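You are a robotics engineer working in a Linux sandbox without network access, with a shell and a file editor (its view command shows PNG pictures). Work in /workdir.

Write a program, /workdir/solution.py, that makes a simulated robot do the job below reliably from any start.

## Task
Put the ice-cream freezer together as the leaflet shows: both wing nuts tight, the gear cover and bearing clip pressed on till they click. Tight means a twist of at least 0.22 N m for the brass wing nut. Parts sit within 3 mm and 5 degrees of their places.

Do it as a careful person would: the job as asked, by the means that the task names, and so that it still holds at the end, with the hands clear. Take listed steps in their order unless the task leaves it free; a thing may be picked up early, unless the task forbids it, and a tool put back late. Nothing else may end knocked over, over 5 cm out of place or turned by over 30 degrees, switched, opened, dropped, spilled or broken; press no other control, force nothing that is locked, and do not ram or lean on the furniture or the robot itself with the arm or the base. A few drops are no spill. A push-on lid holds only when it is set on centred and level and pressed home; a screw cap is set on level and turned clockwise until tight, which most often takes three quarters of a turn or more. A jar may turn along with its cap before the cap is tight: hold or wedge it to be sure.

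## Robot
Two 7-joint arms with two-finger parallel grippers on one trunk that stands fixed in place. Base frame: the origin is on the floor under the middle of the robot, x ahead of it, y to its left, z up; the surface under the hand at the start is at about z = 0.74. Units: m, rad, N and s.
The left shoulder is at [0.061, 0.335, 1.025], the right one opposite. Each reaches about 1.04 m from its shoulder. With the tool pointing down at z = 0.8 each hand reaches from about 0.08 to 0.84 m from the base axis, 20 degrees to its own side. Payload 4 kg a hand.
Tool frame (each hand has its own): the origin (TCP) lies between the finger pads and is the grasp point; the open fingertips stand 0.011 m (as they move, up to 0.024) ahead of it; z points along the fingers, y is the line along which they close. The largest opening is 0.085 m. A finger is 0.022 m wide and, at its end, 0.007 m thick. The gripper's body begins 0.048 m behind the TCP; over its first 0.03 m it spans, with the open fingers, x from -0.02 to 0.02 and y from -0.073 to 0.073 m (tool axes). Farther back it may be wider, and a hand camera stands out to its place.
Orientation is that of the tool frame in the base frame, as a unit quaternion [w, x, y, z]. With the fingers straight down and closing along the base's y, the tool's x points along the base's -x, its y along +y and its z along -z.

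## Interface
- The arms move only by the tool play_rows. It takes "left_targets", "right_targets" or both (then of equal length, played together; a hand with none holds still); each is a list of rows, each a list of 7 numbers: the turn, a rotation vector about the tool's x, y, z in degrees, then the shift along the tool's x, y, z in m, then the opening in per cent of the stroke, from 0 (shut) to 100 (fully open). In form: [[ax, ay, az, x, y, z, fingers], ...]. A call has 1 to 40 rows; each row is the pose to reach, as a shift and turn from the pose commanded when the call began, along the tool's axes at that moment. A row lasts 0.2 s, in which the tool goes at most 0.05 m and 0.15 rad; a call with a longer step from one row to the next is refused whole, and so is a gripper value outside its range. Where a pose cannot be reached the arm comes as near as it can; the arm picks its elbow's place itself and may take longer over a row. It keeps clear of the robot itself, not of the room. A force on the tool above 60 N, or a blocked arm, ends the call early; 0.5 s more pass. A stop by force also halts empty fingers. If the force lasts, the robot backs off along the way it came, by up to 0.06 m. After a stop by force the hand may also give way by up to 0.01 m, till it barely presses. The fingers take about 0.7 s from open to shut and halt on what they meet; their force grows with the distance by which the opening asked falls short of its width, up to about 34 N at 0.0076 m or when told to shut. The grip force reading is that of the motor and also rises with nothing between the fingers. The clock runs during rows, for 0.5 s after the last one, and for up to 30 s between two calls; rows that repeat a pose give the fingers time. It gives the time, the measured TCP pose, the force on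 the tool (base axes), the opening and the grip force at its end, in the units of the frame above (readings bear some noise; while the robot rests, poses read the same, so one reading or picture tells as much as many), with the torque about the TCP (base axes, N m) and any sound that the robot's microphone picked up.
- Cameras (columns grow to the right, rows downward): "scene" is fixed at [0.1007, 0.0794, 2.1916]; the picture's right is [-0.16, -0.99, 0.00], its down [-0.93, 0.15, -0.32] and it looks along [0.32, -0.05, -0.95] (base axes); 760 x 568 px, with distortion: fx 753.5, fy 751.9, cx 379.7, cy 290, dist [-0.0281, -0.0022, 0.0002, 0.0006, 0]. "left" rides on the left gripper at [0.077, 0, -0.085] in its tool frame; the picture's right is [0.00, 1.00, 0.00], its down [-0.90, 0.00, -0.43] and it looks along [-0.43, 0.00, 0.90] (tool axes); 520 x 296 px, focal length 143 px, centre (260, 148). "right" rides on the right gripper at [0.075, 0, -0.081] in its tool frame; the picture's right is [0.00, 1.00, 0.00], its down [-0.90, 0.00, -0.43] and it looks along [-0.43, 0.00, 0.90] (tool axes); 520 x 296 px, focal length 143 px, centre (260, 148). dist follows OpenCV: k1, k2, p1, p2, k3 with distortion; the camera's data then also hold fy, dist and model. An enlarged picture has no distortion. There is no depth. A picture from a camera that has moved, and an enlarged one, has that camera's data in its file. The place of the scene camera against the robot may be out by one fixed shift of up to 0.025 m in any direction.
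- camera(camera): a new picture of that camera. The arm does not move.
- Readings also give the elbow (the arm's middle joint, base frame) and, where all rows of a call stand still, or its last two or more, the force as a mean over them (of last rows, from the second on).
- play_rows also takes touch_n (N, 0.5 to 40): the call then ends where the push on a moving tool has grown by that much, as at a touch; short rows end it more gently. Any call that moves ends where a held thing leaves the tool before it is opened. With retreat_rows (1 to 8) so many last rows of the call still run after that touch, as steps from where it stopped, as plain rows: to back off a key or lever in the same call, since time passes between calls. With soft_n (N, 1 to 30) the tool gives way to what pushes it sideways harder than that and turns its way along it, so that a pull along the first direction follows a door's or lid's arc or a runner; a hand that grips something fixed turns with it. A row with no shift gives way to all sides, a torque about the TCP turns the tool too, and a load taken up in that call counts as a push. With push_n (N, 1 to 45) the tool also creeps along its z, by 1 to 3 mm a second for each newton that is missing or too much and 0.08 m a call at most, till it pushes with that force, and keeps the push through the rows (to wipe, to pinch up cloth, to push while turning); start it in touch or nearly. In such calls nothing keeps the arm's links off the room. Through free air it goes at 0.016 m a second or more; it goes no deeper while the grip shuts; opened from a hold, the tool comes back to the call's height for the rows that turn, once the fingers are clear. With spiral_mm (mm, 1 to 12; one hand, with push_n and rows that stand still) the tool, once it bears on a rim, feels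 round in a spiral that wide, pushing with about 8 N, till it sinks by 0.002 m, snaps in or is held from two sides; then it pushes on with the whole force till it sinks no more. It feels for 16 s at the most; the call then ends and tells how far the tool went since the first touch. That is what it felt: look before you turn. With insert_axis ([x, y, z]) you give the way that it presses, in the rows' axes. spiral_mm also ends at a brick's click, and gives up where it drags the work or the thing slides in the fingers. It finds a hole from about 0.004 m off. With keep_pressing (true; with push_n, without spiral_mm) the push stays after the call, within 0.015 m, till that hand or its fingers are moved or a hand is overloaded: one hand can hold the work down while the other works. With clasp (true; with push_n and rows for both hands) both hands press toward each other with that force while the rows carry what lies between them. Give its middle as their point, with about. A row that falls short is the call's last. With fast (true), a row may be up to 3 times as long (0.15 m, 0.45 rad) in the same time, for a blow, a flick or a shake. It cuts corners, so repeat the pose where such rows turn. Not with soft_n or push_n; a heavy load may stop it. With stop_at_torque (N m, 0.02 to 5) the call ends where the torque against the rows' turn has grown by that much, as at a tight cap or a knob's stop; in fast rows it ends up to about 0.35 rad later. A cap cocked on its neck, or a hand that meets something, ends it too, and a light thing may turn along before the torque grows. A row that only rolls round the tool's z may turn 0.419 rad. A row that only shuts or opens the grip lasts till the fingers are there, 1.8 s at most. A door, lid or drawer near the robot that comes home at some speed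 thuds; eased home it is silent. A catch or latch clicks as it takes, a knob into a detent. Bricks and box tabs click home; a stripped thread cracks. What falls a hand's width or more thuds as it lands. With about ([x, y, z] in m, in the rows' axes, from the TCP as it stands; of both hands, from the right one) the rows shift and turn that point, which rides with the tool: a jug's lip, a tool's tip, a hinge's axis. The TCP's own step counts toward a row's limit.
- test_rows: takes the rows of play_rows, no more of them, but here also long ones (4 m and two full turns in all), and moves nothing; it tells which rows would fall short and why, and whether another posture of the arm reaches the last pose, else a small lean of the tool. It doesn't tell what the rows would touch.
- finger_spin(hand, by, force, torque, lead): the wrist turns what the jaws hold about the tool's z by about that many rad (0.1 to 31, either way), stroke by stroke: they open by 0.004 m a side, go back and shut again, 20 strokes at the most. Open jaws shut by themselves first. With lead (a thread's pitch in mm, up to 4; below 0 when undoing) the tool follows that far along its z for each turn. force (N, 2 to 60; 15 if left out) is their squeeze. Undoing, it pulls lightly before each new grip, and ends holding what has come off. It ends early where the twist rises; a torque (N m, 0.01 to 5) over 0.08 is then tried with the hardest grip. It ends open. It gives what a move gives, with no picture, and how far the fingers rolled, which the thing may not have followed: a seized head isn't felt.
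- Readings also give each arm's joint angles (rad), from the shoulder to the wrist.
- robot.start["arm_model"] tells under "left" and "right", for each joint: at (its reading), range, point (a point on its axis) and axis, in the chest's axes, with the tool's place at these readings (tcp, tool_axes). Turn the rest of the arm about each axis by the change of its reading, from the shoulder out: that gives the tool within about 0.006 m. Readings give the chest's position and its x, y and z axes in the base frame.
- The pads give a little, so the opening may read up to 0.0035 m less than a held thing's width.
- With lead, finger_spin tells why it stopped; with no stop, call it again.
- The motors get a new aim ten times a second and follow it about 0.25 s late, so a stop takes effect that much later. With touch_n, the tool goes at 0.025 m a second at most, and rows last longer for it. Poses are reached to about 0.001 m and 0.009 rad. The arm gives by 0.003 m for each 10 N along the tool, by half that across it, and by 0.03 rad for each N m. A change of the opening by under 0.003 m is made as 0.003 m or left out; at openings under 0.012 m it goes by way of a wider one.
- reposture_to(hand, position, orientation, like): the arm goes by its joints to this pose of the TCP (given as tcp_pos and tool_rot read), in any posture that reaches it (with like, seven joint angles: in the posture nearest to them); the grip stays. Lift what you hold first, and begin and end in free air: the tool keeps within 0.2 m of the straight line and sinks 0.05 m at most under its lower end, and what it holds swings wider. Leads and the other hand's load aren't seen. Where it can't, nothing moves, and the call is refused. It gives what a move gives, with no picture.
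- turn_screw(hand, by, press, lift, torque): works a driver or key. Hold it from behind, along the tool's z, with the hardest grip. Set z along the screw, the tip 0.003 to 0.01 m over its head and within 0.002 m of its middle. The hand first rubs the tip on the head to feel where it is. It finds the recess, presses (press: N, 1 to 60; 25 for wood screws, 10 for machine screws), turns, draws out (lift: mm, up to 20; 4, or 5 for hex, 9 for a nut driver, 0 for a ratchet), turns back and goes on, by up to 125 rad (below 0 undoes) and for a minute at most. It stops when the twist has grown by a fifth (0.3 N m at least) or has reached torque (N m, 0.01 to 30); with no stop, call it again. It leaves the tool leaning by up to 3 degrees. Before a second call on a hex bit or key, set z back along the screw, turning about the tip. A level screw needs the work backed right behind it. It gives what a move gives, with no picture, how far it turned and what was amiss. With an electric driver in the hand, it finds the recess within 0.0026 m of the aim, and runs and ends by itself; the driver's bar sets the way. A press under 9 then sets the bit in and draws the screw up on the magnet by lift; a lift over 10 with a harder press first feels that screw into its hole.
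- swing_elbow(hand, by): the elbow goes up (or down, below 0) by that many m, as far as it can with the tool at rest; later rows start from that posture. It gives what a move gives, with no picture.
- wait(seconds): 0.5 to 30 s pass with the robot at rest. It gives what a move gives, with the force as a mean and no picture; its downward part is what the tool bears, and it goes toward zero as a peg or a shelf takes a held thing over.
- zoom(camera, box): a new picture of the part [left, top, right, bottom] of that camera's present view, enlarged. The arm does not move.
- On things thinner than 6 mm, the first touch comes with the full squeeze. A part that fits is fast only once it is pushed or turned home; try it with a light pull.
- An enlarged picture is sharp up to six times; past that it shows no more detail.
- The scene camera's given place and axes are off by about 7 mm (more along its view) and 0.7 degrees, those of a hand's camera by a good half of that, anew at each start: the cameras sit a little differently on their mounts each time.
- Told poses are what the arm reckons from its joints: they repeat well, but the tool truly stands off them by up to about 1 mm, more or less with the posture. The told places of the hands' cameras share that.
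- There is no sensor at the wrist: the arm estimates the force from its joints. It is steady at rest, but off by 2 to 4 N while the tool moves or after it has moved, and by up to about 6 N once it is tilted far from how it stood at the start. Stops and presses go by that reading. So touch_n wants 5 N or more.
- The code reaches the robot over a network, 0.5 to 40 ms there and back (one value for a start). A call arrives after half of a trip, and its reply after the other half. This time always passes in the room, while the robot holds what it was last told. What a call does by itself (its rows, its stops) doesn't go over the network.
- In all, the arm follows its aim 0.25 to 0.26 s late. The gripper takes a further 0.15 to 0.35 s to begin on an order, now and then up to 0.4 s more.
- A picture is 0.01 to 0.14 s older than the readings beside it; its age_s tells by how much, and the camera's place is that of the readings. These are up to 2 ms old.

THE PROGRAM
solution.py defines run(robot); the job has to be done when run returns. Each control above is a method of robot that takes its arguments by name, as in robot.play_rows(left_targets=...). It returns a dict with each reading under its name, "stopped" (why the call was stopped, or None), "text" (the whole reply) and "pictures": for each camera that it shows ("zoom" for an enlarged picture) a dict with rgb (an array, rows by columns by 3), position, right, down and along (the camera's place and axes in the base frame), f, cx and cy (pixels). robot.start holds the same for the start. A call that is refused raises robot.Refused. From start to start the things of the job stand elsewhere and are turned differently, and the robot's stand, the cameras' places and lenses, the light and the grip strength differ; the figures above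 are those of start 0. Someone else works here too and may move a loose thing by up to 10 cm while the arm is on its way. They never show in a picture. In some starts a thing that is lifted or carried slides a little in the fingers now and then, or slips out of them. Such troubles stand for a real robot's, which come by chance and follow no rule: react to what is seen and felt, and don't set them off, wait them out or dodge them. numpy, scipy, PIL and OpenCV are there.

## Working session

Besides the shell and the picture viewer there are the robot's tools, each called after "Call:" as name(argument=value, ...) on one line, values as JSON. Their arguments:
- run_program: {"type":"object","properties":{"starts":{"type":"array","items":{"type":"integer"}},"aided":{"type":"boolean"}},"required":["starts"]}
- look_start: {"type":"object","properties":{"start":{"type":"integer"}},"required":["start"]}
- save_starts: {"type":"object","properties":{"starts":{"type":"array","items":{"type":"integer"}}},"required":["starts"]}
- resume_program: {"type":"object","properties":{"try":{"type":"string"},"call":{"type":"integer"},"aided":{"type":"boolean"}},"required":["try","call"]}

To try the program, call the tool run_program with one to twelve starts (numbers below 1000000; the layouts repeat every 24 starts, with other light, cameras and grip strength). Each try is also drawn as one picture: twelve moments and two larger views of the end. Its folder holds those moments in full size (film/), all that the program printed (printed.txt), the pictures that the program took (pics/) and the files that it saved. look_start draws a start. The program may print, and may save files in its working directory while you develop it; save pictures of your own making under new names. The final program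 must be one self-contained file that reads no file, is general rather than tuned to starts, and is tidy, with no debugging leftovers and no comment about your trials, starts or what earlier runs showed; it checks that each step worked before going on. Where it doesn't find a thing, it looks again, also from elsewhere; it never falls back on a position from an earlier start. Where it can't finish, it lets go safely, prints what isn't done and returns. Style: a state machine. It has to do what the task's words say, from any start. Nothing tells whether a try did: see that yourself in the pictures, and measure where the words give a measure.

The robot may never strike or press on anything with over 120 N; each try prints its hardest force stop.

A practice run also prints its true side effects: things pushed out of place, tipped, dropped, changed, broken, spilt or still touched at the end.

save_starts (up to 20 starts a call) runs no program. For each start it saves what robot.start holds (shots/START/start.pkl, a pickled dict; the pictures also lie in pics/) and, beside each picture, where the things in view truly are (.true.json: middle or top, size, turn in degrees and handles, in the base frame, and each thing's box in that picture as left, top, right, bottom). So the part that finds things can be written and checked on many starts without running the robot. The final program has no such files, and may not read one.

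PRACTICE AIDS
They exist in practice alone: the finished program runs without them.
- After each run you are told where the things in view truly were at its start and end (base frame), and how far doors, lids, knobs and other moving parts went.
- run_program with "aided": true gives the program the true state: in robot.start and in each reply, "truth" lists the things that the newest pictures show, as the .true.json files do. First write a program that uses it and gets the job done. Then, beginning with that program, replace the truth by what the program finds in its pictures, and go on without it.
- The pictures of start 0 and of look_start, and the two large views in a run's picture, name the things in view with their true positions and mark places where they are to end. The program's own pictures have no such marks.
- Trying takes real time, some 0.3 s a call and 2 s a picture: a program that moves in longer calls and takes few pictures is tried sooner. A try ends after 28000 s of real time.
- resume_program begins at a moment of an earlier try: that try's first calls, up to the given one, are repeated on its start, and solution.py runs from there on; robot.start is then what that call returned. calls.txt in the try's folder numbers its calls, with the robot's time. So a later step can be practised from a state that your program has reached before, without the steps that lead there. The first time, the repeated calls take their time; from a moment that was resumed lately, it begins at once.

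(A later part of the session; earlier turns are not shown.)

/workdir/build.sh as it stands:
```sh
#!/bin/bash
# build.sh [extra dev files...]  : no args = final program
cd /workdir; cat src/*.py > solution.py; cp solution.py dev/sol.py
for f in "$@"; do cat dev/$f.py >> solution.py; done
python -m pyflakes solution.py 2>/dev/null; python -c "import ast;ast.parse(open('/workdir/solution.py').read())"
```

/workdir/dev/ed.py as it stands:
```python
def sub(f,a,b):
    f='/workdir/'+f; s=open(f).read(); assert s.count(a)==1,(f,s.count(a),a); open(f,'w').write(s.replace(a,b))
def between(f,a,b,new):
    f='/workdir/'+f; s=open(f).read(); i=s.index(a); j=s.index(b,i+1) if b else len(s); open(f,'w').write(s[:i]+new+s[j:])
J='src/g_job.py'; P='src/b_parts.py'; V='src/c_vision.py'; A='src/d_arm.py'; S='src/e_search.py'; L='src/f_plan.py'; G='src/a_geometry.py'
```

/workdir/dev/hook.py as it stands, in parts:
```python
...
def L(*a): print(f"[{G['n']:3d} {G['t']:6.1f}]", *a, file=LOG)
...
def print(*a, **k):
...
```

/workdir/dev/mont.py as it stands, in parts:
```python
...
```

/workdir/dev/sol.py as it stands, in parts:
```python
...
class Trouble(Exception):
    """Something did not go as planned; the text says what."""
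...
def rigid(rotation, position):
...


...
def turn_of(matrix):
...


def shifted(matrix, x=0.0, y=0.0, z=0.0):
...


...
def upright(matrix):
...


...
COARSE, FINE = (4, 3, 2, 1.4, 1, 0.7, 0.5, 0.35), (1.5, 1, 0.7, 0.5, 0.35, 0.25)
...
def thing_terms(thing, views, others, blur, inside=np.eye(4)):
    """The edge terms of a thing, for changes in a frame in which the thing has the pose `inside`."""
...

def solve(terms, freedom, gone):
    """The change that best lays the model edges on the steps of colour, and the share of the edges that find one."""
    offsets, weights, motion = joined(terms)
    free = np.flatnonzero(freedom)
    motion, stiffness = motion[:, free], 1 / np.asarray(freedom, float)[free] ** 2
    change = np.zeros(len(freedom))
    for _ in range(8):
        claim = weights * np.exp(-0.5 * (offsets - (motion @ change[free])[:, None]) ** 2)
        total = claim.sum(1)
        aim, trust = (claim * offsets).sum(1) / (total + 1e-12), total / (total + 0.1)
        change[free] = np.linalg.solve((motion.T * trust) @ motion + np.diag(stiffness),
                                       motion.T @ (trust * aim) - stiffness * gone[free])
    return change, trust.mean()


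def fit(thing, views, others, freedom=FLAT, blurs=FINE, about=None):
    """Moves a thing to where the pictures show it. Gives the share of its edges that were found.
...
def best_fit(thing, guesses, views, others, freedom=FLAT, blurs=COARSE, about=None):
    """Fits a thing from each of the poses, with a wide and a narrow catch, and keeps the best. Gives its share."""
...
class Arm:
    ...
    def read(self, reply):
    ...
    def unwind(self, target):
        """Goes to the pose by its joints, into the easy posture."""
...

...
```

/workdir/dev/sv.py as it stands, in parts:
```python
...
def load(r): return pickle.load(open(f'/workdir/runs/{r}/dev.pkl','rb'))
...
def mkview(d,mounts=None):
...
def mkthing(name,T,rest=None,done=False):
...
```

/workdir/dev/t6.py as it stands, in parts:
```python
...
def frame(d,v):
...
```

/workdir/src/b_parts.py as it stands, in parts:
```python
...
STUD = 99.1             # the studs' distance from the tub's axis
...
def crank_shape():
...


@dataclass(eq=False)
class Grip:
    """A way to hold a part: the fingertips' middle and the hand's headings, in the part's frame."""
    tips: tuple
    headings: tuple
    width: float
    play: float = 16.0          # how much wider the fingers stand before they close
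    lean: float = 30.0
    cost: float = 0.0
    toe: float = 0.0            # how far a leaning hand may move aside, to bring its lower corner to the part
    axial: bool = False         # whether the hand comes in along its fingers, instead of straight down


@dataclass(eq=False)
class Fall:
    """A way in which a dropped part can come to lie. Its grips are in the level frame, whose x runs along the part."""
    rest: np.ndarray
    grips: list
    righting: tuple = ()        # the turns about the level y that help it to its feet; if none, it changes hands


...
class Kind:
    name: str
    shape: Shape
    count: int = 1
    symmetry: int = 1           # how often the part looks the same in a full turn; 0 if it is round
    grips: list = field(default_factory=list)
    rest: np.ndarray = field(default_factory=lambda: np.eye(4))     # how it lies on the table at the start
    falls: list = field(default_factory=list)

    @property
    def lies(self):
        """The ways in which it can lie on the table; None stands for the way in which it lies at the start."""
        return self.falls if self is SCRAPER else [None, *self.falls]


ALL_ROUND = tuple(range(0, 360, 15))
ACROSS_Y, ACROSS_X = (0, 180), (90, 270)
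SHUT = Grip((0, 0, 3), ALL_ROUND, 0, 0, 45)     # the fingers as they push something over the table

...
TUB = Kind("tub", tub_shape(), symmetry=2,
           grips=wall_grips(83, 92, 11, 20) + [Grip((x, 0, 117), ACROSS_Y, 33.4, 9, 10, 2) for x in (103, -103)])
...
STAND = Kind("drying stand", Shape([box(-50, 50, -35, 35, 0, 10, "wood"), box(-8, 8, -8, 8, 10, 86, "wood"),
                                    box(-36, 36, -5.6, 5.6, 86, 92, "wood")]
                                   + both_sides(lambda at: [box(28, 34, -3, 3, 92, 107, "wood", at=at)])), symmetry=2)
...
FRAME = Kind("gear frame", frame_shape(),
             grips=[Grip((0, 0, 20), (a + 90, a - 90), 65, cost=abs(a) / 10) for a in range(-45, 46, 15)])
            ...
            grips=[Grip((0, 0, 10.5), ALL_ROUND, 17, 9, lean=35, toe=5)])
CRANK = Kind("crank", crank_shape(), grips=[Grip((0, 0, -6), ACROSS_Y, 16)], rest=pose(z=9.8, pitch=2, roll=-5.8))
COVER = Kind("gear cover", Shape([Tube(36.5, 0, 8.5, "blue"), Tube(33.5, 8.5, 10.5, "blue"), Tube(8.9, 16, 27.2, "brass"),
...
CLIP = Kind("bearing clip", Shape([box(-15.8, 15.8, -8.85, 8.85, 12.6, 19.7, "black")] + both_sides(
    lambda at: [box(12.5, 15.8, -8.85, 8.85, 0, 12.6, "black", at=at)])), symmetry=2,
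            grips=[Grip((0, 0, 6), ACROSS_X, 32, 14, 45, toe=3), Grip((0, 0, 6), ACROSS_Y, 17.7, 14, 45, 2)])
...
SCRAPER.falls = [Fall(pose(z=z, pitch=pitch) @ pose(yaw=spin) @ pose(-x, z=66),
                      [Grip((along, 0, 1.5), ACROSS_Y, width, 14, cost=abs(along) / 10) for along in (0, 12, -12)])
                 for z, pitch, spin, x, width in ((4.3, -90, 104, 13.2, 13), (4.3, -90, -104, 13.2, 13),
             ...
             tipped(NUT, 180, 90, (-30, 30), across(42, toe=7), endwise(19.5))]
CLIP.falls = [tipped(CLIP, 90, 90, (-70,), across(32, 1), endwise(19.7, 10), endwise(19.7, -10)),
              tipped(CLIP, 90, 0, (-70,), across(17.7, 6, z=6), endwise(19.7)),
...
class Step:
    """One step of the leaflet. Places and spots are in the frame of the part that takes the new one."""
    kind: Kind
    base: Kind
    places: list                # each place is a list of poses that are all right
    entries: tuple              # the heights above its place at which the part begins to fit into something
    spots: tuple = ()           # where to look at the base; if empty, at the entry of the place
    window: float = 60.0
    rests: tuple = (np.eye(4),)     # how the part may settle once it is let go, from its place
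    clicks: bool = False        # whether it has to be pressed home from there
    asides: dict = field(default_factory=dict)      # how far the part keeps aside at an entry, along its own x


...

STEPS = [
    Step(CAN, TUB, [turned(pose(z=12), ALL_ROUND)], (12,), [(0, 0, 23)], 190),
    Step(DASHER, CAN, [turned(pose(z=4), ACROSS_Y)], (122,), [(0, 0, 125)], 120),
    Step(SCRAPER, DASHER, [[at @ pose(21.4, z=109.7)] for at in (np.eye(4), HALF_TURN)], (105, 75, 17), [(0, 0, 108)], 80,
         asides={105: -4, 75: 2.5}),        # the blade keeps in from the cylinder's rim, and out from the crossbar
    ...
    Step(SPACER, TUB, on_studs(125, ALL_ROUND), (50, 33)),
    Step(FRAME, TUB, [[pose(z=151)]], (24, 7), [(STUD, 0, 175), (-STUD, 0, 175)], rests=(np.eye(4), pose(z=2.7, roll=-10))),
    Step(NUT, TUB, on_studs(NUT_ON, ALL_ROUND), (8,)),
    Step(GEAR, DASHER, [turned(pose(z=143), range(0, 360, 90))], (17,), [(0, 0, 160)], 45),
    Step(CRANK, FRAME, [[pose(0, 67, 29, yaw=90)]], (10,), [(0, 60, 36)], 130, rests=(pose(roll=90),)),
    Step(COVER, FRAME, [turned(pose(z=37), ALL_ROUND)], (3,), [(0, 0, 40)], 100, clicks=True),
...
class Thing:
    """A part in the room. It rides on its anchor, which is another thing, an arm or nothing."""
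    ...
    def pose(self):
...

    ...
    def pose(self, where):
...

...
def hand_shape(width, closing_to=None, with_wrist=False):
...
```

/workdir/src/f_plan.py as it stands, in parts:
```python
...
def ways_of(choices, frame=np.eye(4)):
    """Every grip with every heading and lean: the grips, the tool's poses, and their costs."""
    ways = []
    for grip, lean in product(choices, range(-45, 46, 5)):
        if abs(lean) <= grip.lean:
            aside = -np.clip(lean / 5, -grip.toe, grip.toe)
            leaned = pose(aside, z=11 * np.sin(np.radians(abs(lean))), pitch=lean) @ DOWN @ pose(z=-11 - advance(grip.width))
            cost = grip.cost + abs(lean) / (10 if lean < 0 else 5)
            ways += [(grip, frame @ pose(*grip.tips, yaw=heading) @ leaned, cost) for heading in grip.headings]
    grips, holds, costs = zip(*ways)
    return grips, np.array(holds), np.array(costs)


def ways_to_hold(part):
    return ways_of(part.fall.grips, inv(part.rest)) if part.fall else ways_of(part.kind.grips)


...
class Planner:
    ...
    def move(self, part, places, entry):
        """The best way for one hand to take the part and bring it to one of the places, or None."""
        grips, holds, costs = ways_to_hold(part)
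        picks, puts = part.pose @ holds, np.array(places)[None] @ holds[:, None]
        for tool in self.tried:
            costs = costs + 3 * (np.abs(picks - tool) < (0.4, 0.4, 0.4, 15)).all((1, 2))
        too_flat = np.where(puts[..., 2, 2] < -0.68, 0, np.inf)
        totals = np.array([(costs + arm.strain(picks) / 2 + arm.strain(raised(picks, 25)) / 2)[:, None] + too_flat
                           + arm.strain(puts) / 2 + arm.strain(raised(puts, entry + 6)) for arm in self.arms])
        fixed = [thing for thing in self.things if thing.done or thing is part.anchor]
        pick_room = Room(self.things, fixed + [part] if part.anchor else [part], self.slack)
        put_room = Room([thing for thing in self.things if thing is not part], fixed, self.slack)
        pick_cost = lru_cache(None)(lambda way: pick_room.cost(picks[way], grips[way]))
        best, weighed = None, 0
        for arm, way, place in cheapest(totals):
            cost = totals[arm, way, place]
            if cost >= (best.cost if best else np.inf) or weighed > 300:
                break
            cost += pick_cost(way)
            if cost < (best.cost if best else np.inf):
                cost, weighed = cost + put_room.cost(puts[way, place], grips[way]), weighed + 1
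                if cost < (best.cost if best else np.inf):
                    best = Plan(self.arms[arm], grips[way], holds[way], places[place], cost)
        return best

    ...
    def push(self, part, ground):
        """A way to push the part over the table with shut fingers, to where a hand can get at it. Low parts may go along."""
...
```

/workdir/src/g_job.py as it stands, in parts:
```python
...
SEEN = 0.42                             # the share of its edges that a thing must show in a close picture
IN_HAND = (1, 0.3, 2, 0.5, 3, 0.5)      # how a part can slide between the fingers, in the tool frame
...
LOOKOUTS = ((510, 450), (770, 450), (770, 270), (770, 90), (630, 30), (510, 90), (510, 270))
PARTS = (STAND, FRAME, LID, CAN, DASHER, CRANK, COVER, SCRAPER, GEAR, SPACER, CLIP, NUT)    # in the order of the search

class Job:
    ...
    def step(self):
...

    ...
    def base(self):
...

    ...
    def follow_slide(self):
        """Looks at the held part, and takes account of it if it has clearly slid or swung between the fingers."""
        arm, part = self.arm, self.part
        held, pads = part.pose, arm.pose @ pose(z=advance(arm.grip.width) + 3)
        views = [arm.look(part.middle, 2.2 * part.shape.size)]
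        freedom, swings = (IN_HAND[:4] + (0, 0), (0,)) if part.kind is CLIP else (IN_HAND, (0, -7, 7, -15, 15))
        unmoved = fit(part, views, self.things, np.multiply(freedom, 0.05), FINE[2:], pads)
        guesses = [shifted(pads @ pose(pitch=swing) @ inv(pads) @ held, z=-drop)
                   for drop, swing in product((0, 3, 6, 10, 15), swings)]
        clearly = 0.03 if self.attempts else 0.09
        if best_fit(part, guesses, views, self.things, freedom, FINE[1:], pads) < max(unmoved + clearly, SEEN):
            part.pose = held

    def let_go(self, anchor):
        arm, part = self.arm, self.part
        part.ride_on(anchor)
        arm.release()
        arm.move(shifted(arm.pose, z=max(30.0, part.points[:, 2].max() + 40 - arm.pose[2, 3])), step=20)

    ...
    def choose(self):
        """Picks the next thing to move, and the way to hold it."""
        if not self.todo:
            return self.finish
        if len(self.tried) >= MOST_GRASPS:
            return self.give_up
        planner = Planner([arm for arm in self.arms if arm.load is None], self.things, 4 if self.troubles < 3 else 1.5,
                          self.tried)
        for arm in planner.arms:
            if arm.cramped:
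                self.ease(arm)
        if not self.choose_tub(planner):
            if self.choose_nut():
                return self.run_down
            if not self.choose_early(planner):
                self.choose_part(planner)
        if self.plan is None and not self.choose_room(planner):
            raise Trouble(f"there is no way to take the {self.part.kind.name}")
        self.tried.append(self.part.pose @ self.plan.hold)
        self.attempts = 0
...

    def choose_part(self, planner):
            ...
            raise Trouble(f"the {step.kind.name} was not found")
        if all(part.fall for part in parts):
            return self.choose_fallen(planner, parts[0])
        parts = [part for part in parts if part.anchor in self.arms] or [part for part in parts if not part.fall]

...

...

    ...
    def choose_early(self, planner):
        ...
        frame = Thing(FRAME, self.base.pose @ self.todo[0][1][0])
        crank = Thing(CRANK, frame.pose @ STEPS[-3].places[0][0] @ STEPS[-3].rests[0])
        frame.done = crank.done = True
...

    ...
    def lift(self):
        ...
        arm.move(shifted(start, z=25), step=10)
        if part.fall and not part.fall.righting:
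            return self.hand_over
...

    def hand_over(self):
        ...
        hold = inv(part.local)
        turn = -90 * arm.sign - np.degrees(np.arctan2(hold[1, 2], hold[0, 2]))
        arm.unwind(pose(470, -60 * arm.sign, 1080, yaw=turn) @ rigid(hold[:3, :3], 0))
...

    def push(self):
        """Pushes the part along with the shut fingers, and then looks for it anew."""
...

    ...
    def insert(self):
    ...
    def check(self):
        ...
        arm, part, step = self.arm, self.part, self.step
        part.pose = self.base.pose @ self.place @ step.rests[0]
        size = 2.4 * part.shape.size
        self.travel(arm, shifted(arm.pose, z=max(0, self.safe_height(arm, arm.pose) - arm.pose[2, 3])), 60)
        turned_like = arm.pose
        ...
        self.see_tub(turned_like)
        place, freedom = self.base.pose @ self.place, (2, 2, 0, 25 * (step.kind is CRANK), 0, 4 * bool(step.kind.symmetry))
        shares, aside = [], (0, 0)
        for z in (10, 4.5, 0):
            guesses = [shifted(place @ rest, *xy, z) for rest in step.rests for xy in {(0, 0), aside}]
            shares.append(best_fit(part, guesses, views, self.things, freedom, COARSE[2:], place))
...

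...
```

View /workdir/pics/m.png

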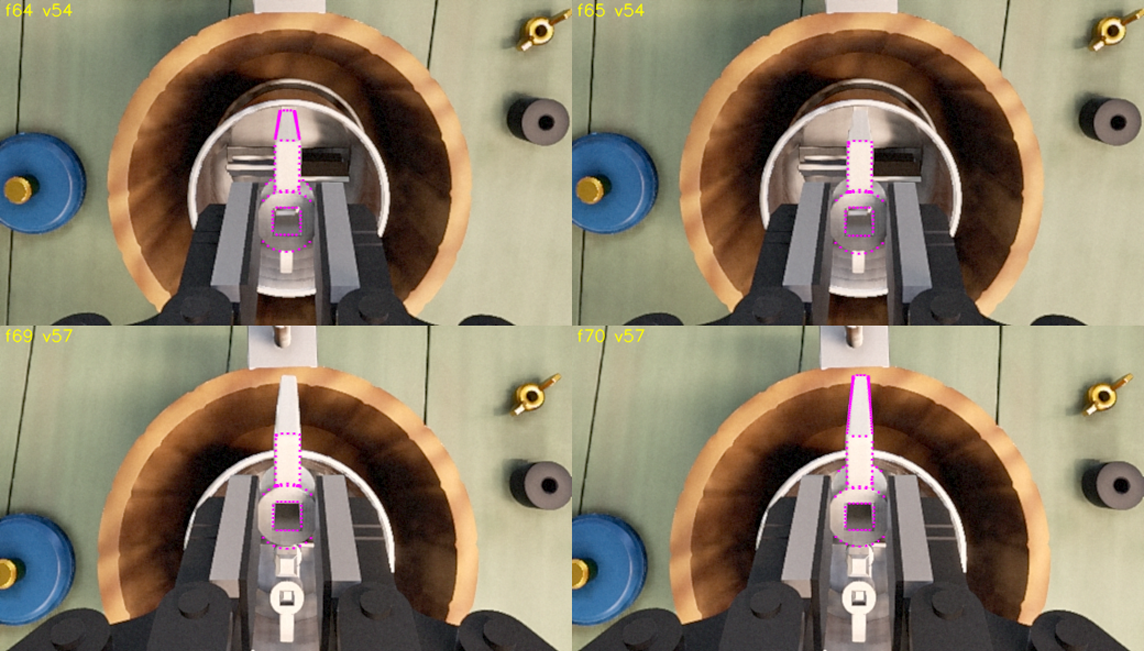

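```bash
cd /workdir; cat > dev/slidetest.py <<'E'
import sys,glob,re; sys.path.insert(0,'/workdir/dev')
from sv import *
for d in sorted(glob.glob('/workdir/runs/02[37]_*')):
    r=d.split('/')[-1]; D=load(r); L=open(d+'/log.txt').read().splitlines()
    for i,l in enumerate(L):
        if re.search(r'  (held|SLIDE) ',l):
            a,b=[D['fits'][int(re.search(r'FIT#(\d+)',L[i-k])[1])] for k in (2,1)]
            if b['share']-a['share']<0.03: continue
            n=[]
            for F in (a,b):
                v=[mkview(D['views'][k],F['mounts']) for k in F['views']]; t=mkthing(F['kind'],F['after'],F['rest'])
                n.append(sum(len(x[0]) for x in thing_terms(t,v,[mkthing(*o) for o in F['others']],1)))
            dd=inv(a['after'])@b['after']
            if n[1]<0.85*n[0] or 'SLIDE' in l: print(r[4:],l[:5],a['kind'],f"{a['share']:.2f} {b['share']:.2f}",n,f"ev {(a['share']-.42)*n[0]:.0f} {(b['share']-.42)*n[1]:.0f}",np.round(np.r_[dd[:3,3],turn_of(dd)]).astype(int),'SLIDE' in l)
E
python3 dev/slidetest.py
```

```text
start106 [ 95  dasher 0.60 0.74 [616, 614] ev 109 199 [ 0  1 -2  1  0  2] True
start106 [343  wing nut 0.69 0.81 [173, 173] ev 47 67 [ 0  1 -2  0  0  0] True
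start106 [474  wing nut 0.50 0.80 [175, 176] ev 13 67 [ 0  1 -6  1  0  0] True
start106 [699  crank 0.51 0.68 [308, 311] ev 29 82 [-1  0 -4  0 -1  1] True
start107 [127  scraper 0.55 0.75 [139, 139] ev 19 46 [ 2  0 -1  0  2  0] True
start108 [ 76  cream cylinder 0.51 0.62 [237, 238] ev 21 48 [ 0  2 -1  1  0  0] True
start108 [107  dasher 0.51 0.62 [590, 572] ev 50 117 [0 0 1 0 0 2] True
start108 [139  scraper 0.52 0.70 [136, 139] ev 13 39 [ 0  0 -2  0  3  0] True
start112 [ 78  cream cylinder 0.33 0.61 [232, 237] ev -21 46 [ 7  7 -6  4 -3  0] True
start112 [363  wing nut 0.63 0.82 [168, 167] ev 35 66 [ 0 -1 -2  0 -1  0] True
start115 [ 64  cream cylinder 0.44 0.65 [235, 238] ev 4 54 [-1  0 -5  0  1  0] True
start115 [147  scraper 0.59 0.73 [171, 171] ev 29 54 [ 3  0 -3  0  6  1] True
start116 [214  scraper 0.56 0.68 [172, 170] ev 24 44 [ 1  0  2  0  0 -1] True
start117 [210  scraper 0.51 0.73 [172, 156] ev 15 48 [ -1   0   2   0 -27   0] True
start117 [229  scraper 0.68 0.81 [171, 168] ev 44 65 [-3  0  1  0 -2  0] True
start117 [754  crank 0.48 0.63 [357, 357] ev 20 76 [ 0  0 -6 -1 -1  0] True
start118 [107  dasher 0.37 0.57 [530, 596] ev -26 89 [  1  -1 -14   0   0  -3] True
start118 [121  dasher 0.53 0.72 [600, 628] ev 66 186 [ -1   2 -10   1   0   0] True
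start118 [845  bearing clip 0.41 0.59 [95, 101] ev -1 17 [  0   4 -10   0  -1   0] True
start118 [1084 bearing clip 0.43 0.58 [103, 94] ev 1 15 [ 2  3 -4  0  0  0] True
start97 [172  scraper 0.38 0.64 [139, 123] ev -5 27 [  2   0   0   0 -26   0] True
start97 [201  scraper 0.50 0.59 [141, 141] ev 11 24 [-1  0  2  0 -1  0] True
start120 [662  crank 0.38 0.53 [187, 188] ev -7 22 [ 2  0 -3  0 -4  0] True
start124 [147  scraper 0.68 0.73 [169, 169] ev 45 52 [0 0 0 0 0 0] True
start125 [200  scraper 0.53 0.71 [153, 186] ev 17 53 [ 0  0  2  1 -3 -3] True
start126 [166  scraper 0.60 0.72 [136, 98] ev 24 29 [ 0  0 -1  0 13  0] True
start126 [182  scraper 0.58 0.78 [89, 136] ev 14 49 [  0   0   1   0 -21   0] True
start127 [699  crank 0.52 0.62 [196, 200] ev 20 41 [ 3  0 -4  0 -4  1] True
start128 [668  crank 0.50 0.71 [354, 358] ev 29 103 [ 0  0 -2  2  0  0] True
start129 [172  scraper 0.49 0.61 [102, 104] ev 7 19 [ 1  0 -1  1  1  0] True
start129 [330  scraper 0.72 0.77 [172, 128] ev 51 44 [-1  0 -3  0 14 -3] False
start129 [370  scraper 0.24 0.52 [60, 64] ev -11 7 [ -3  14  -2 -13  -3   1] True
start137 [170  cream cylinder 0.14 0.54 [251, 265] ev -70 32 [ 28   0   2   0 -13   0] True
start137 [222  cream cylinder 0.57 0.67 [227, 229] ev 33 57 [ 0  2 -1  1  0  0] True
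start137 [839  crank 0.52 0.69 [358, 371] ev 34 99 [ 0  0 -2  2  0  1] True
start137 [912  bearing clip 0.60 0.72 [93, 96] ev 17 29 [ 0  1 -2  0  0  0] True
```

```bash
cd /workdir; python3 - <<'E'
import sys; sys.path.insert(0,'dev')
from ed import *
sub(P,"(105, 75, 17)","(105, 75, 15)")
sub(P,'''    axial: bool = False         # whether the hand comes in along its fingers, instead of straight down
''','''    axial: bool = False         # whether the hand comes in along its fingers, instead of straight down
    roll: float = 0.0           # how far the whole grip is turned about the part's x
''')
sub(P,'''    grips: list
    righting: tuple = ()        # the turns about the level y that help it to its feet; if none, it changes hands
''','''    grips: list = ()            # if there are none, the usual grips serve, and it is put in as it lies
    righting: tuple = ()        # the turns about the level y that help it to its feet; if none, it changes hands
''')
sub(P,'''CRANK = Kind("crank", crank_shape(), grips=[Grip((0, 0, -6), ACROSS_Y, 16)], rest=pose(z=9.8, pitch=2, roll=-5.8))''',
'''CRANK = Kind("crank", crank_shape(), grips=[Grip((0, 0, -6), ACROSS_Y, 16, roll=a) for a in (0, -90, 180)],
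             rest=pose(z=9.8, pitch=2, roll=-5.8))''')
sub(P,'''                      [Grip((along, 0, 1.5), ACROSS_Y, width, 14, cost=abs(along) / 10) for along in (0, 12, -12)])''',
'''                      [Grip((along, 0, 1.5), (heading,), width, 14, cost=abs(along) / 10 + 2 * (heading == 0))
                       for along, heading in product((0, 12, -12), ACROSS_Y)])''')
sub(P,'''CLIP.falls = [''','''CRANK.falls = [Fall(pose(z=9.8, pitch=2, roll=185.8)),
               Fall(pose(z=8.7, yaw=90, pitch=2, roll=-90), [Grip((0, 0, 5), ACROSS_X, 16, 8)], (-18, 18))]
CLIP.falls = [''')
sub(P,'''    rests: tuple = (np.eye(4),)     # how the part may settle once it is let go, from its place
''','''    rests: tuple = ()           # how the part may settle once it is let go, if not just as it was placed
''')
sub(P,'''    Step(FRAME, TUB, [[pose(z=151)]], (24, 7), [(STUD, 0, 175), (-STUD, 0, 175)], rests=(np.eye(4), pose(z=2.7, roll=-10))),''',
'''    Step(FRAME, TUB, [[pose(z=151)]], (24, 7), [(STUD, 0, 175), (-STUD, 0, 175)],
         rests=(pose(z=151), pose(z=153.7, roll=-10))),''')
sub(P,'''    Step(CRANK, FRAME, [[pose(0, 67, 29, yaw=90)]], (10,), [(0, 60, 36)], 130, rests=(pose(roll=90),)),''',
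'''    Step(CRANK, FRAME, [[HANDLE_DOWN @ pose(roll=a) for a in (-90, 0, 90)]], (10,), [(0, 60, 36)], 130, rests=(HANDLE_DOWN,)),''')
sub(P,'''STEPS = [
''','''HANDLE_DOWN = pose(0, 67, 29, yaw=90, roll=90)
STEPS = [
''')
sub(P,'''    @property
    def symmetry(self):
        return 1 if self.fall else self.kind.symmetry
''','''    @property
    def symmetry(self):
        return 1 if self.fall else self.kind.symmetry

    @property
    def toppled(self):
        """Whether it has to be righted before it can be put in."""
        return bool(self.fall and self.fall.grips)
''')
sub(L,'''            ways += [(grip, frame @ pose(*grip.tips, yaw=heading) @ leaned, cost) for heading in grip.headings]''',
'''            ways += [(grip, frame @ pose(roll=grip.roll) @ pose(*grip.tips, yaw=heading) @ leaned, cost)
                     for heading in grip.headings]''')
sub(L,'''    return ways_of(part.fall.grips, inv(part.rest)) if part.fall else ways_of(part.kind.grips)''',
'''    """The ways in which a hand that comes from above can hold the part as it lies."""
    grips, holds, costs = ways_of(part.fall.grips, inv(part.rest)) if part.toppled else ways_of(part.kind.grips)
    kept = np.flatnonzero((part.pose @ holds)[:, 2, 2] < -STEEP)
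    return [grips[way] for way in kept], holds[kept], costs[kept]''')
sub(L,'''np.where(puts[..., 2, 2] < -0.68, 0, np.inf)''','''np.where(puts[..., 2, 2] < -STEEP, 0, np.inf)''')
sub(L,'''@dataclass(eq=False)
class Plan:''','''STEEP = 0.68                    # the cosine of the greatest lean that the tool may have


@dataclass(eq=False)
class Plan:''')
sub(V,'''def solve(terms, freedom, gone):''','''def edges_shown(thing, views, others):
    return sum(len(term[0]) for term in thing_terms(thing, views, others, 1))


def solve(terms, freedom, gone):''')
between(J,'''        freedom, swings = (IN_HAND[:4]''','''    def let_go(''','''        freedom, swings = IN_HAND, (0, -7, 7, -15, 15) + (-30, 30, -45, 45) * part.toppled
        if part.kind is CLIP:
            freedom, swings = IN_HAND[:4] + (0, 0), (0,)
        unmoved = fit(part, views, self.things, np.multiply(freedom, 0.05), FINE[2:], pads) - SEEN
        shown = edges_shown(part, views, self.things) + 1
        guesses = [shifted(pads @ pose(pitch=swing) @ inv(pads) @ held, z=-drop)
                   for drop, swing in product((0, 3, 6, 10, 15), swings)]
        moved = best_fit(part, guesses, views, self.things, freedom, FINE[1:], pads) - SEEN
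        moved *= min(edges_shown(part, views, self.things) / shown, 1)      # hiding faint edges is no better fit
        if moved <= max(unmoved + (0.03 if self.attempts else 0.09), 0):
            part.pose = held

''')
sub(J,'''        planner = Planner([arm for arm in self.arms if arm.load is None], self.things, 4 if self.troubles < 3 else 1.5,
                          self.tried)''','''        offering = [Thing(Kind("hand", hand_shape(round(arm.width), None, True)), arm.pose) for arm in self.arms if arm.load]
        planner = Planner([arm for arm in self.arms if arm.load is None], self.things + offering,
                          4 if self.troubles < 3 else 1.5, self.tried)''')
sub(J,'''        if all(part.fall for part in parts):''','''        if all(part.toppled for part in parts):''')
sub(J,'''[part for part in parts if not part.fall]''','''[part for part in parts if not part.toppled]''')
sub(J,'''        crank = Thing(CRANK, frame.pose @ STEPS[-3].places[0][0] @ STEPS[-3].rests[0])''','''        crank = Thing(CRANK, frame.pose @ HANDLE_DOWN)''')
sub(J,'''        if part.fall and not part.fall.righting:''','''        if part.toppled and not part.fall.righting:''')
between(J,'''        turn = -90 * arm.sign - np.degrees''','''    def push(self):''','''        facing = np.degrees(np.arctan2(hold[1, 2], hold[0, 2]))
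        for x, heading in OFFERS:
            with suppress(self.robot.Refused):
                arm.unwind(pose(x, -60 * arm.sign, 1080, yaw=-heading * arm.sign - facing) @ rigid(hold[:3, :3], 0))
                arm.cramped, part.fall = True, None
                return self.choose
        raise Trouble(f"the {part.kind.name} cannot be turned upright")

''')
sub(J,'''PARTS = (STAND,''','''OFFERS = ((470, 90), (520, 65), (400, 90), (560, 45))   # where one hand offers a part to the other: x and heading
PARTS = (STAND,''')
sub(J,'''        part.pose = self.base.pose @ self.place @ step.rests[0]
        size = 2.4 * part.shape.size
''','''        rests, size = step.rests or [self.place], 2.4 * part.shape.size
        part.local = rests[0]
''')
sub(J,'''        place, freedom = self.base.pose @ self.place, (2, 2, 0, 25 * (step.kind is CRANK), 0, 4 * bool(step.kind.symmetry))
''','''        place = upright(self.base.pose @ self.place)
        freedom = (2, 2, 0, 25 * (step.kind is CRANK), 0, 4 * bool(step.kind.symmetry))
''')
sub(J,'''            guesses = [shifted(place @ rest, *xy, z) for rest in step.rests for xy in {(0, 0), aside}]''','''            guesses = [shifted(self.base.pose @ rest, *xy, z) for rest in rests for xy in {(0, 0), aside}]''')
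E
./build.sh; awk 'length>125{print FILENAME": "FNR": "length}' src/*.py; cat dev/falltest.py dev/plantest.py dev/shares.py| head -120; python3 dev/shares.py 027
```

```text
src/b_parts.py: 213: 126
import sys,os,time; sys.path.insert(0,'/workdir/dev')
from sv import *
class R: Refused=Exception; start=pickle.load(open('/workdir/shots/0/start.pkl','rb'))
eul=lambda T: np.round(Rotation.from_matrix((T@DOWN)[:3,:3]).as_euler('ZYX',degrees=True)).astype(int)
def chain(job,part):
    o=''
    for _ in range(7):
        t0=time.time(); planner=Planner(job.arms,job.things,4); ct=planner.can_take(part,job.things); job.choose_fallen(planner,part)
        if job.plan is None and not job.choose_room(planner): return o+f' NONE(can_take {ct}) {time.time()-t0:.0f}s'
        P,p=job.plan,job.part; tilt=angle_between(P.place[:3,2],np.array([0,0,1.]))
        o+=f"\n      {'PUSH' if P.grip is SHUT else ''} {p.kind.name} {P.arm.side[0]} {eul(p.pose@P.hold)}->{eul(P.place@P.hold)} tilt {tilt:.0f} to {np.round(apply(P.place,p.shape.middle)[:2])} {time.time()-t0:.0f}s"
        if p is part and abs(tilt-angle_between(p.pose[:3,2],np.array([0,0,1.])))>5: return o+' OK'
        p.pose=P.place
    return o+' LOOP'
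if __name__=='__main__':
  for r,call,kind in eval(sys.argv[1]):
    D=load(f'02{5+(r>205)}_start{r}'); S=[s for s in D['snaps'] if s['call']>=call][0]; job=Job(R)
    for n,T,rest,done,a in S['things']:
        t=Thing(KINDS[n],T,fall=next((f for f in KINDS[n].falls if np.allclose(f.rest,rest)),None)); t.done=done; job.things.append(t)
    for t,x in zip(job.things,S['things']):
        if x[4] is not None: t.ride_on(job.things[x[4]])
    job.ground=[p[:2] for t in job.things for p in t.points if p[2]<TABLE+2]
    part=[t for t in job.things if t.kind is kind and t.fall][0]
    print(r,kind.name,np.round(part.middle),'yaw',round(yaw_of(part.pose@inv(part.rest))),chain(job,part),flush=True)
import sys,os,pickle,time; os.chdir('/tmp'); sys.path.insert(0,'/workdir/dev')
from surv import *
class R: Refused=Exception
for s in eval(sys.argv[1]):
    R.start=pickle.load(open(f'/workdir/shots/{s}/start.pkl','rb')); job=Job(R); job.things=true_things(s); stand=job.find(STAND)
    for t,at in zip(job.loose(SCRAPER),ON_STAND): t.anchor=stand; t.local=at
    tub=job.find(TUB); tub.done=True; tub.pose=pose(*tub.pose[:3,3],yaw=wrap(yaw_of(tub.pose)+45,180)-45)
    job.ground=[p[:2] for t in job.things for p in t.points if p[2]<TABLE+2]
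    o=f'{s}:'; t0=time.time()
    while job.todo:
        try: job.choose()
        except Trouble as e:
            o+=f' **{job.part.kind.name}**'
            if job.part.kind is TUB: break
            p=job.loose(job.step.kind)[0]; p.pose=job.base.pose@job.todo[0][1][0]; p.done=True; job.todo.pop(0); continue
        p=job.part; lean=Rotation.from_matrix((job.plan.hold@DOWN)[:3,:3]).as_euler('ZYX',degrees=True)[1]
        o+=f" {'>'*(job.place is None)}{p.kind.name.split()[-1][:3]}{job.plan.arm.side[0].upper()}{lean:.0f}"
        if p.kind is not TUB and job.place is None: o+=str(job.plan.place[:2,3])
        if p.kind is TUB: o+=str(np.round([*(job.plan.place-p.pose)[:2,3],wrap(yaw_of(job.plan.place)-yaw_of(p.pose))]))
        p.anchor=None; p.pose=job.plan.place
        if p.kind is CAN and job.place is not None: p.pose=pose(*p.pose[:3,3],yaw=yaw_of(tub.pose))
        if job.place is not None:
            if p.kind is NUT: p.pose=p.pose@pose(z=-7.7)
            p.pose=p.pose@job.step.rests[0]; p.done=True; job.todo.pop(0)
    print(o.replace('-0','0'),f'{time.time()-t0:.0f}s',flush=True)
"""shares.py RUNS : shares of fits by state and kind, split by whether they agree with the truth"""
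import sys,re,glob,numpy as np,collections
R=collections.defaultdict(list)
for r in sys.argv[1:]:
  for d in sorted(glob.glob(f'/workdir/runs/{r}_start*')):
    st='';rows=[]
    for l in open(d+'/log.txt'):
        m=re.match(r'\[\s*(\d+)\s+([\d.]+)\]\s*(.*)',l)
        if not m: continue
        t=m[3]
        if t.startswith('=='): st=t.split()[1]; step=' '.join(t.split()[2:]); k=0; continue
        f=re.match(r'FIT#(\d+) (.*?) \[(.*?)\] share (\S+)',t)
        if f and st in('aim','check','approach','run_down','tighten','set_down','slide_tub'):
            k+=1
            if st=='check' and k in(2,3): continue
            key=(st,step if st in('aim','check') else '',f[2],k if st in('aim','check') else 0)
            R[key].append((float(f[4]),d.split('start')[-1]+'#'+f[1]))
for k in sorted(R):
    v=sorted(R[k]); print(k,len(v),'med %.2f'%np.median([x[0] for x in v]),' '.join(f'{a:.2f}:{b}' for a,b in v[:4]))
('aim', 'bearing clip', 'gear frame', 3) 10 med 0.85 0.76:133#218 0.80:134#278 0.84:126#224 0.85:127#273
('aim', 'bearing clip', 'tub', 1) 10 med 0.75 0.71:126#222 0.72:134#276 0.72:135#220 0.73:137#390
('aim', 'bearing clip', 'tub', 2) 10 med 0.74 0.70:135#221 0.73:122#253 0.73:134#277 0.74:133#217
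('aim', 'crank', 'gear frame', 3) 10 med 0.70 0.58:120#192 0.63:133#192 0.63:134#248 0.70:125#238
('aim', 'crank', 'tub', 1) 10 med 0.74 0.69:120#190 0.69:133#190 0.72:122#212 0.72:134#246
('aim', 'crank', 'tub', 2) 10 med 0.76 0.67:120#191 0.69:133#191 0.72:135#195 0.73:134#247
('aim', 'cream cylinder', 'tub', 1) 12 med 0.73 0.65:120#27 0.70:126#22 0.71:128#22 0.71:137#171
('aim', 'cream cylinder', 'tub', 2) 12 med 0.71 0.62:120#28 0.68:122#27 0.69:126#23 0.70:125#59
('aim', 'cream cylinder', 'tub', 3) 12 med 0.74 0.70:120#29 0.72:128#24 0.73:122#28 0.73:126#24
('aim', 'crown gear', 'dasher', 3) 11 med 0.85 0.79:120#178 0.83:127#230 0.83:133#179 0.84:122#200
('aim', 'crown gear', 'tub', 1) 11 med 0.73 0.65:120#176 0.65:134#233 0.66:126#183 0.71:124#226
('aim', 'crown gear', 'tub', 2) 11 med 0.76 0.65:120#177 0.71:134#234 0.72:124#227 0.75:126#184
('aim', 'dasher', 'cream cylinder', 3) 12 med 0.83 0.74:120#42 0.79:128#37 0.81:134#76 0.82:133#37
('aim', 'dasher', 'tub', 1) 12 med 0.73 0.60:134#74 0.66:120#40 0.69:128#35 0.71:122#39
('aim', 'dasher', 'tub', 2) 12 med 0.72 0.63:120#41 0.63:134#75 0.68:122#40 0.68:128#36
('aim', 'gear cover', 'gear frame', 3) 10 med 0.78 0.73:127#256 0.74:134#261 0.76:122#227 0.77:126#211
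('aim', 'gear cover', 'tub', 1) 10 med 0.76 0.71:126#209 0.71:133#203 0.71:134#259 0.75:128#204
('aim', 'gear cover', 'tub', 2) 10 med 0.75 0.66:126#210 0.66:134#260 0.70:133#204 0.73:127#255
('aim', 'gear frame', 'tub', 1) 11 med 0.70 0.63:127#161 0.64:122#117 0.67:124#160 0.67:135#123
('aim', 'gear frame', 'tub', 2) 11 med 0.70 0.60:122#118 0.62:127#162 0.65:135#124 0.68:124#161
('aim', 'gear frame', 'tub', 3) 11 med 0.74 0.67:122#119 0.69:127#163 0.69:134#169 0.71:124#162
('aim', 'lid', 'cream cylinder', 3) 10 med 0.82 0.71:120#81 0.76:128#76 0.81:122#80 0.81:133#76
('aim', 'lid', 'cream cylinder', 4) 1 med 0.78 0.78:134#116
('aim', 'lid', 'tub', 1) 11 med 0.71 0.58:134#113 0.62:120#79 0.69:122#78 0.70:128#74
('aim', 'lid', 'tub', 2) 11 med 0.70 0.58:134#114 0.60:120#80 0.68:122#79 0.69:127#119
('aim', 'lid', 'tub', 3) 1 med 0.63 0.63:134#115
('aim', 'scraper', 'dasher', 3) 29 med 0.80 0.66:126#68 0.70:120#68 0.70:126#63 0.72:120#55
('aim', 'scraper', 'tub', 1) 29 med 0.74 0.65:120#53 0.65:120#66 0.68:128#48 0.69:128#61
('aim', 'scraper', 'tub', 2) 29 med 0.72 0.58:120#54 0.60:120#67 0.63:128#49 0.68:122#53
('aim', 'spacer', 'tub', 1) 22 med 0.71 0.62:120#105 0.62:120#92 0.64:128#100 0.64:134#129
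('aim', 'spacer', 'tub', 2) 22 med 0.71 0.55:120#106 0.60:120#93 0.62:128#101 0.66:127#149
('aim', 'spacer', 'tub', 3) 22 med 0.76 0.69:120#94 0.71:120#107 0.73:122#106 0.74:127#150
('aim', 'wing nut', 'tub', 1) 22 med 0.74 0.64:126#137 0.65:120#154 0.65:126#160 0.67:135#159
('aim', 'wing nut', 'tub', 2) 22 med 0.70 0.60:134#185 0.62:133#133 0.63:126#138 0.64:122#131
('aim', 'wing nut', 'tub', 3) 22 med 0.78 0.71:124#179 0.72:126#139 0.72:127#180 0.74:134#186
('approach', '', 'bearing clip', 0) 64 med 0.73 0.31:137#386 0.34:122#239 0.35:137#387 0.37:125#263
('approach', '', 'crank', 0) 24 med 0.59 0.42:120#188 0.43:120#187 0.45:120#186 0.52:122#208
('approach', '', 'cream cylinder', 0) 48 med 0.69 0.14:125#19 0.17:127#23 0.18:137#57 0.20:127#59
('approach', '', 'crown gear', 0) 22 med 0.82 0.74:120#174 0.75:120#173 0.75:134#230 0.76:134#231
('approach', '', 'dasher', 0) 44 med 0.69 0.22:127#75 0.23:125#70 0.24:125#71 0.25:125#72
('approach', '', 'gear cover', 0) 28 med 0.76 0.69:127#252 0.70:127#251 0.70:133#110 0.72:134#257
('approach', '', 'gear frame', 0) 22 med 0.68 0.52:127#158 0.53:127#159 0.63:122#115 0.64:122#114
('approach', '', 'lid', 0) 22 med 0.76 0.72:120#77 0.73:120#76 0.73:126#76 0.74:122#76
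('approach', '', 'scraper', 0) 112 med 0.72 0.00:129#407 0.00:129#412 0.32:129#230 0.33:129#229
('approach', '', 'spacer', 0) 64 med 0.80 0.38:124#134 0.40:134#141 0.41:137#239 0.45:125#126
('approach', '', 'tub', 0) 8 med 0.74 0.63:120#20 0.64:120#19 0.74:122#19 0.74:122#20
('approach', '', 'wing nut', 0) 89 med 0.82 0.24:122#151 0.34:127#175 0.37:137#321 0.38:134#208
('check', 'bearing clip', 'bearing clip', 4) 10 med 0.69 0.60:120#224 0.61:122#260 0.64:135#228 0.67:125#274
('check', 'bearing clip', 'bearing clip', 5) 10 med 0.83 0.78:120#225 0.79:135#229 0.81:122#261 0.81:134#285
('check', 'bearing clip', 'tub', 1) 10 med 0.76 0.73:133#221 0.73:134#281 0.74:126#227 0.75:122#257
('check', 'crank', 'crank', 4) 10 med 0.56 0.50:120#198 0.53:122#220 0.55:127#249 0.56:133#198
('check', 'crank', 'crank', 5) 10 med 0.66 0.60:120#199 0.63:122#221 0.63:134#255 0.65:126#205
('check', 'crank', 'tub', 1) 10 med 0.76 0.70:120#195 0.70:134#251 0.73:133#195 0.74:122#217
('check', 'cream cylinder', 'cream cylinder', 4) 12 med 0.54 0.48:120#35 0.48:126#30 0.53:127#70 0.53:128#30
('check', 'cream cylinder', 'cream cylinder', 5) 12 med 0.73 0.59:120#36 0.61:128#31 0.66:126#31 0.69:122#35
('check', 'cream cylinder', 'tub', 1) 12 med 0.73 0.65:120#32 0.69:128#27 0.69:137#176 0.71:124#27
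('check', 'crown gear', 'crown gear', 4) 11 med 0.68 0.55:120#184 0.58:134#241 0.61:137#355 0.64:127#236
('check', 'crown gear', 'crown gear', 5) 11 med 0.79 0.66:120#185 0.74:127#237 0.74:137#356 0.75:134#242
('check', 'crown gear', 'tub', 1) 11 med 0.76 0.69:120#181 0.72:134#238 0.75:124#231 0.75:133#182
('check', 'dasher', 'dasher', 4) 12 med 0.64 0.56:120#48 0.56:128#43 0.58:134#82 0.61:126#43
('check', 'dasher', 'dasher', 5) 12 med 0.71 0.59:120#49 0.62:128#44 0.65:134#83 0.66:126#44
('check', 'dasher', 'tub', 1) 12 med 0.72 0.63:120#45 0.68:128#40 0.69:122#44 0.72:133#40
('check', 'gear cover', 'gear cover', 4) 10 med 0.52 0.48:127#262 0.50:134#267 0.51:120#211 0.51:133#211
('check', 'gear cover', 'gear cover', 5) 10 med 0.74 0.69:134#268 0.71:127#263 0.72:122#234 0.73:126#218
('check', 'gear cover', 'tub', 1) 10 med 0.77 0.71:134#264 0.75:126#214 0.75:133#208 0.76:122#230
('check', 'gear frame', 'gear frame', 4) 11 med 0.53 0.43:127#169 0.45:122#125 0.50:134#175 0.51:135#131
('check', 'gear frame', 'gear frame', 5) 11 med 0.68 0.56:127#170 0.62:122#126 0.66:134#176 0.67:124#169
('check', 'gear frame', 'tub', 1) 11 med 0.72 0.65:120#123 0.65:122#122 0.68:127#166 0.72:124#165
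('check', 'lid', 'lid', 4) 11 med 0.53 0.48:134#122 0.49:120#87 0.51:137#235 0.52:124#92
('check', 'lid', 'lid', 5) 11 med 0.82 0.73:124#93 0.78:134#123 0.79:120#88 0.79:128#83
('check', 'lid', 'tub', 1) 11 med 0.73 0.64:120#84 0.69:128#79 0.72:122#83 0.72:133#79
('check', 'scraper', 'scraper', 4) 23 med 0.70 0.58:124#79 0.62:127#100 0.63:120#74 0.65:120#61
('check', 'scraper', 'scraper', 5) 23 med 0.76 0.64:124#80 0.67:120#75 0.70:124#62 0.71:120#62
('check', 'scraper', 'tub', 1) 23 med 0.73 0.61:120#58 0.64:120#71 0.65:128#66 0.68:134#105
('check', 'spacer', 'spacer', 4) 22 med 0.62 0.57:120#100 0.57:120#113 0.60:128#108 0.60:135#99
('check', 'spacer', 'spacer', 5) 22 med 0.82 0.76:120#101 0.79:127#142 0.80:122#113 0.80:128#109
('check', 'spacer', 'tub', 1) 22 med 0.71 0.63:120#97 0.65:120#110 0.68:126#110 0.69:133#92
('run_down', '', 'tub', 0) 2 med 0.76 0.75:122#179 0.77:122#178
('run_down', '', 'wing nut', 0) 302 med 0.82 0.76:120#169 0.77:120#161 0.77:120#163 0.77:120#167
('set_down', '', 'bearing clip', 0) 12 med 0.83 0.67:122#242 0.69:122#243 0.76:122#244 0.82:124#156
('set_down', '', 'cream cylinder', 0) 2 med 0.34 0.14:137#131 0.54:137#132
('set_down', '', 'gear cover', 0) 12 med 0.72 0.68:135#117 0.68:135#118 0.69:126#118 0.70:126#119
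('slide_tub', '', 'tub', 0) 9 med 0.64 0.57:120#23 0.58:120#21 0.58:120#22 0.63:135#21
('tighten', '', 'wing nut', 0) 23 med 0.83 0.76:120#172 0.80:134#229 0.81:120#150 0.81:122#150
```

```bash
cd /workdir; python3 dev/sv.py 027_start120 "[$(python3 -c "
import pickle;D=pickle.load(open('runs/027_start120/dev.pkl','rb'));print(D['fits'][187]['views'][0])")]" 027_start120 "f[187]" 027_start122 "[$(python3 -c "
import pickle;D=pickle.load(open('runs/027_start122/dev.pkl','rb'));print(D['fits'][208]['views'][0])")]" 027_start122 "f[208]" -2x1.3 >/dev/null 2>&1; python3 dev/lg.py 027_start120 645 700 "FIT#(18[5-9]|19.|200) " 150
```

```text
646 FIT#186 crank [148] share 0.45 d(-0.4 0.4 0 0 0 0.3) (463.2 -196.0 749.8 62.3 2.0 -5.8) 
648 FIT#187 crank [149] share 0.43 d(-2.2 -3.3 -0.4 0 0.1 -1.2) (465.1 -199.5 749.8 61.2 2.0 -5.8) 
650 FIT#188 crank [150] share 0.42 d(0 -0.6 -0.1 -0.1 -0.1 1.4) (465.7 -199.8 749.8 62.6 2.0 -5.8) 
654 FIT#189 crank [151] share 0.43 d(-0.3 0.5 0 0 0 0.1) (465.0 -199.8 749.8 62.7 2.0 -5.8) 
658 FIT#190 tub [152] share 0.69 d(-0.3 0.3 0 0) (649.9 32.7 740.0 69.4) 
658 FIT#191 tub [152] share 0.67 d(-0.2 -0.8 0 0 0 21.0) (650.4 32.1 740.0 69.5) 
660 FIT#192 gear frame [153] share 0.58 d(-0.8 -1.0 0 0) (650.6 31.6 891.0 69.5) 
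662 FIT#193 crank [154] share 0.38 d(0 0 -0.1 0 -0.1 0) (588.0 55.1 947.4 159.4 -0.5 -0.1) 
662 FIT#194 crank [154] share 0.53 d(2.2 0.3 -2.7 -0.2 -4.2 -0.4) (585.8 55.7 944.8 159.0 -4.5 -0.2) 
677 FIT#195 tub [157] share 0.70 d(0.2 -0.2 0 0) (650.1 32.9 740.0 69.5) 
677 FIT#196 tub [157] share 0.68 d(0.1 -0.9 0 0 0 21.1) (650.9 32.3 740.0 69.5) 
677 FIT#197 crank [155, 156] share 0.45 d(0.7 0 0 0.6 -0.4 0) (587.4 55.5 930.0 159.1 0 90.6) 
677 FIT#198 crank [155, 156] share 0.50 d(0.8 0 0.1 1.0 -0.6 0) (586.7 55.8 924.5 159.0 0 91.0) 
677 FIT#199 crank [155, 156] share 0.60 d(-1.3 0 0 0.4 -0.1 0) (587.9 55.4 920.0 159.4 0 90.4) 
680 FIT#200 gear cover [158] share 0.78 d(-1.5 -1.2 0 0) (659.8 -134.7 740.0 0) 
```

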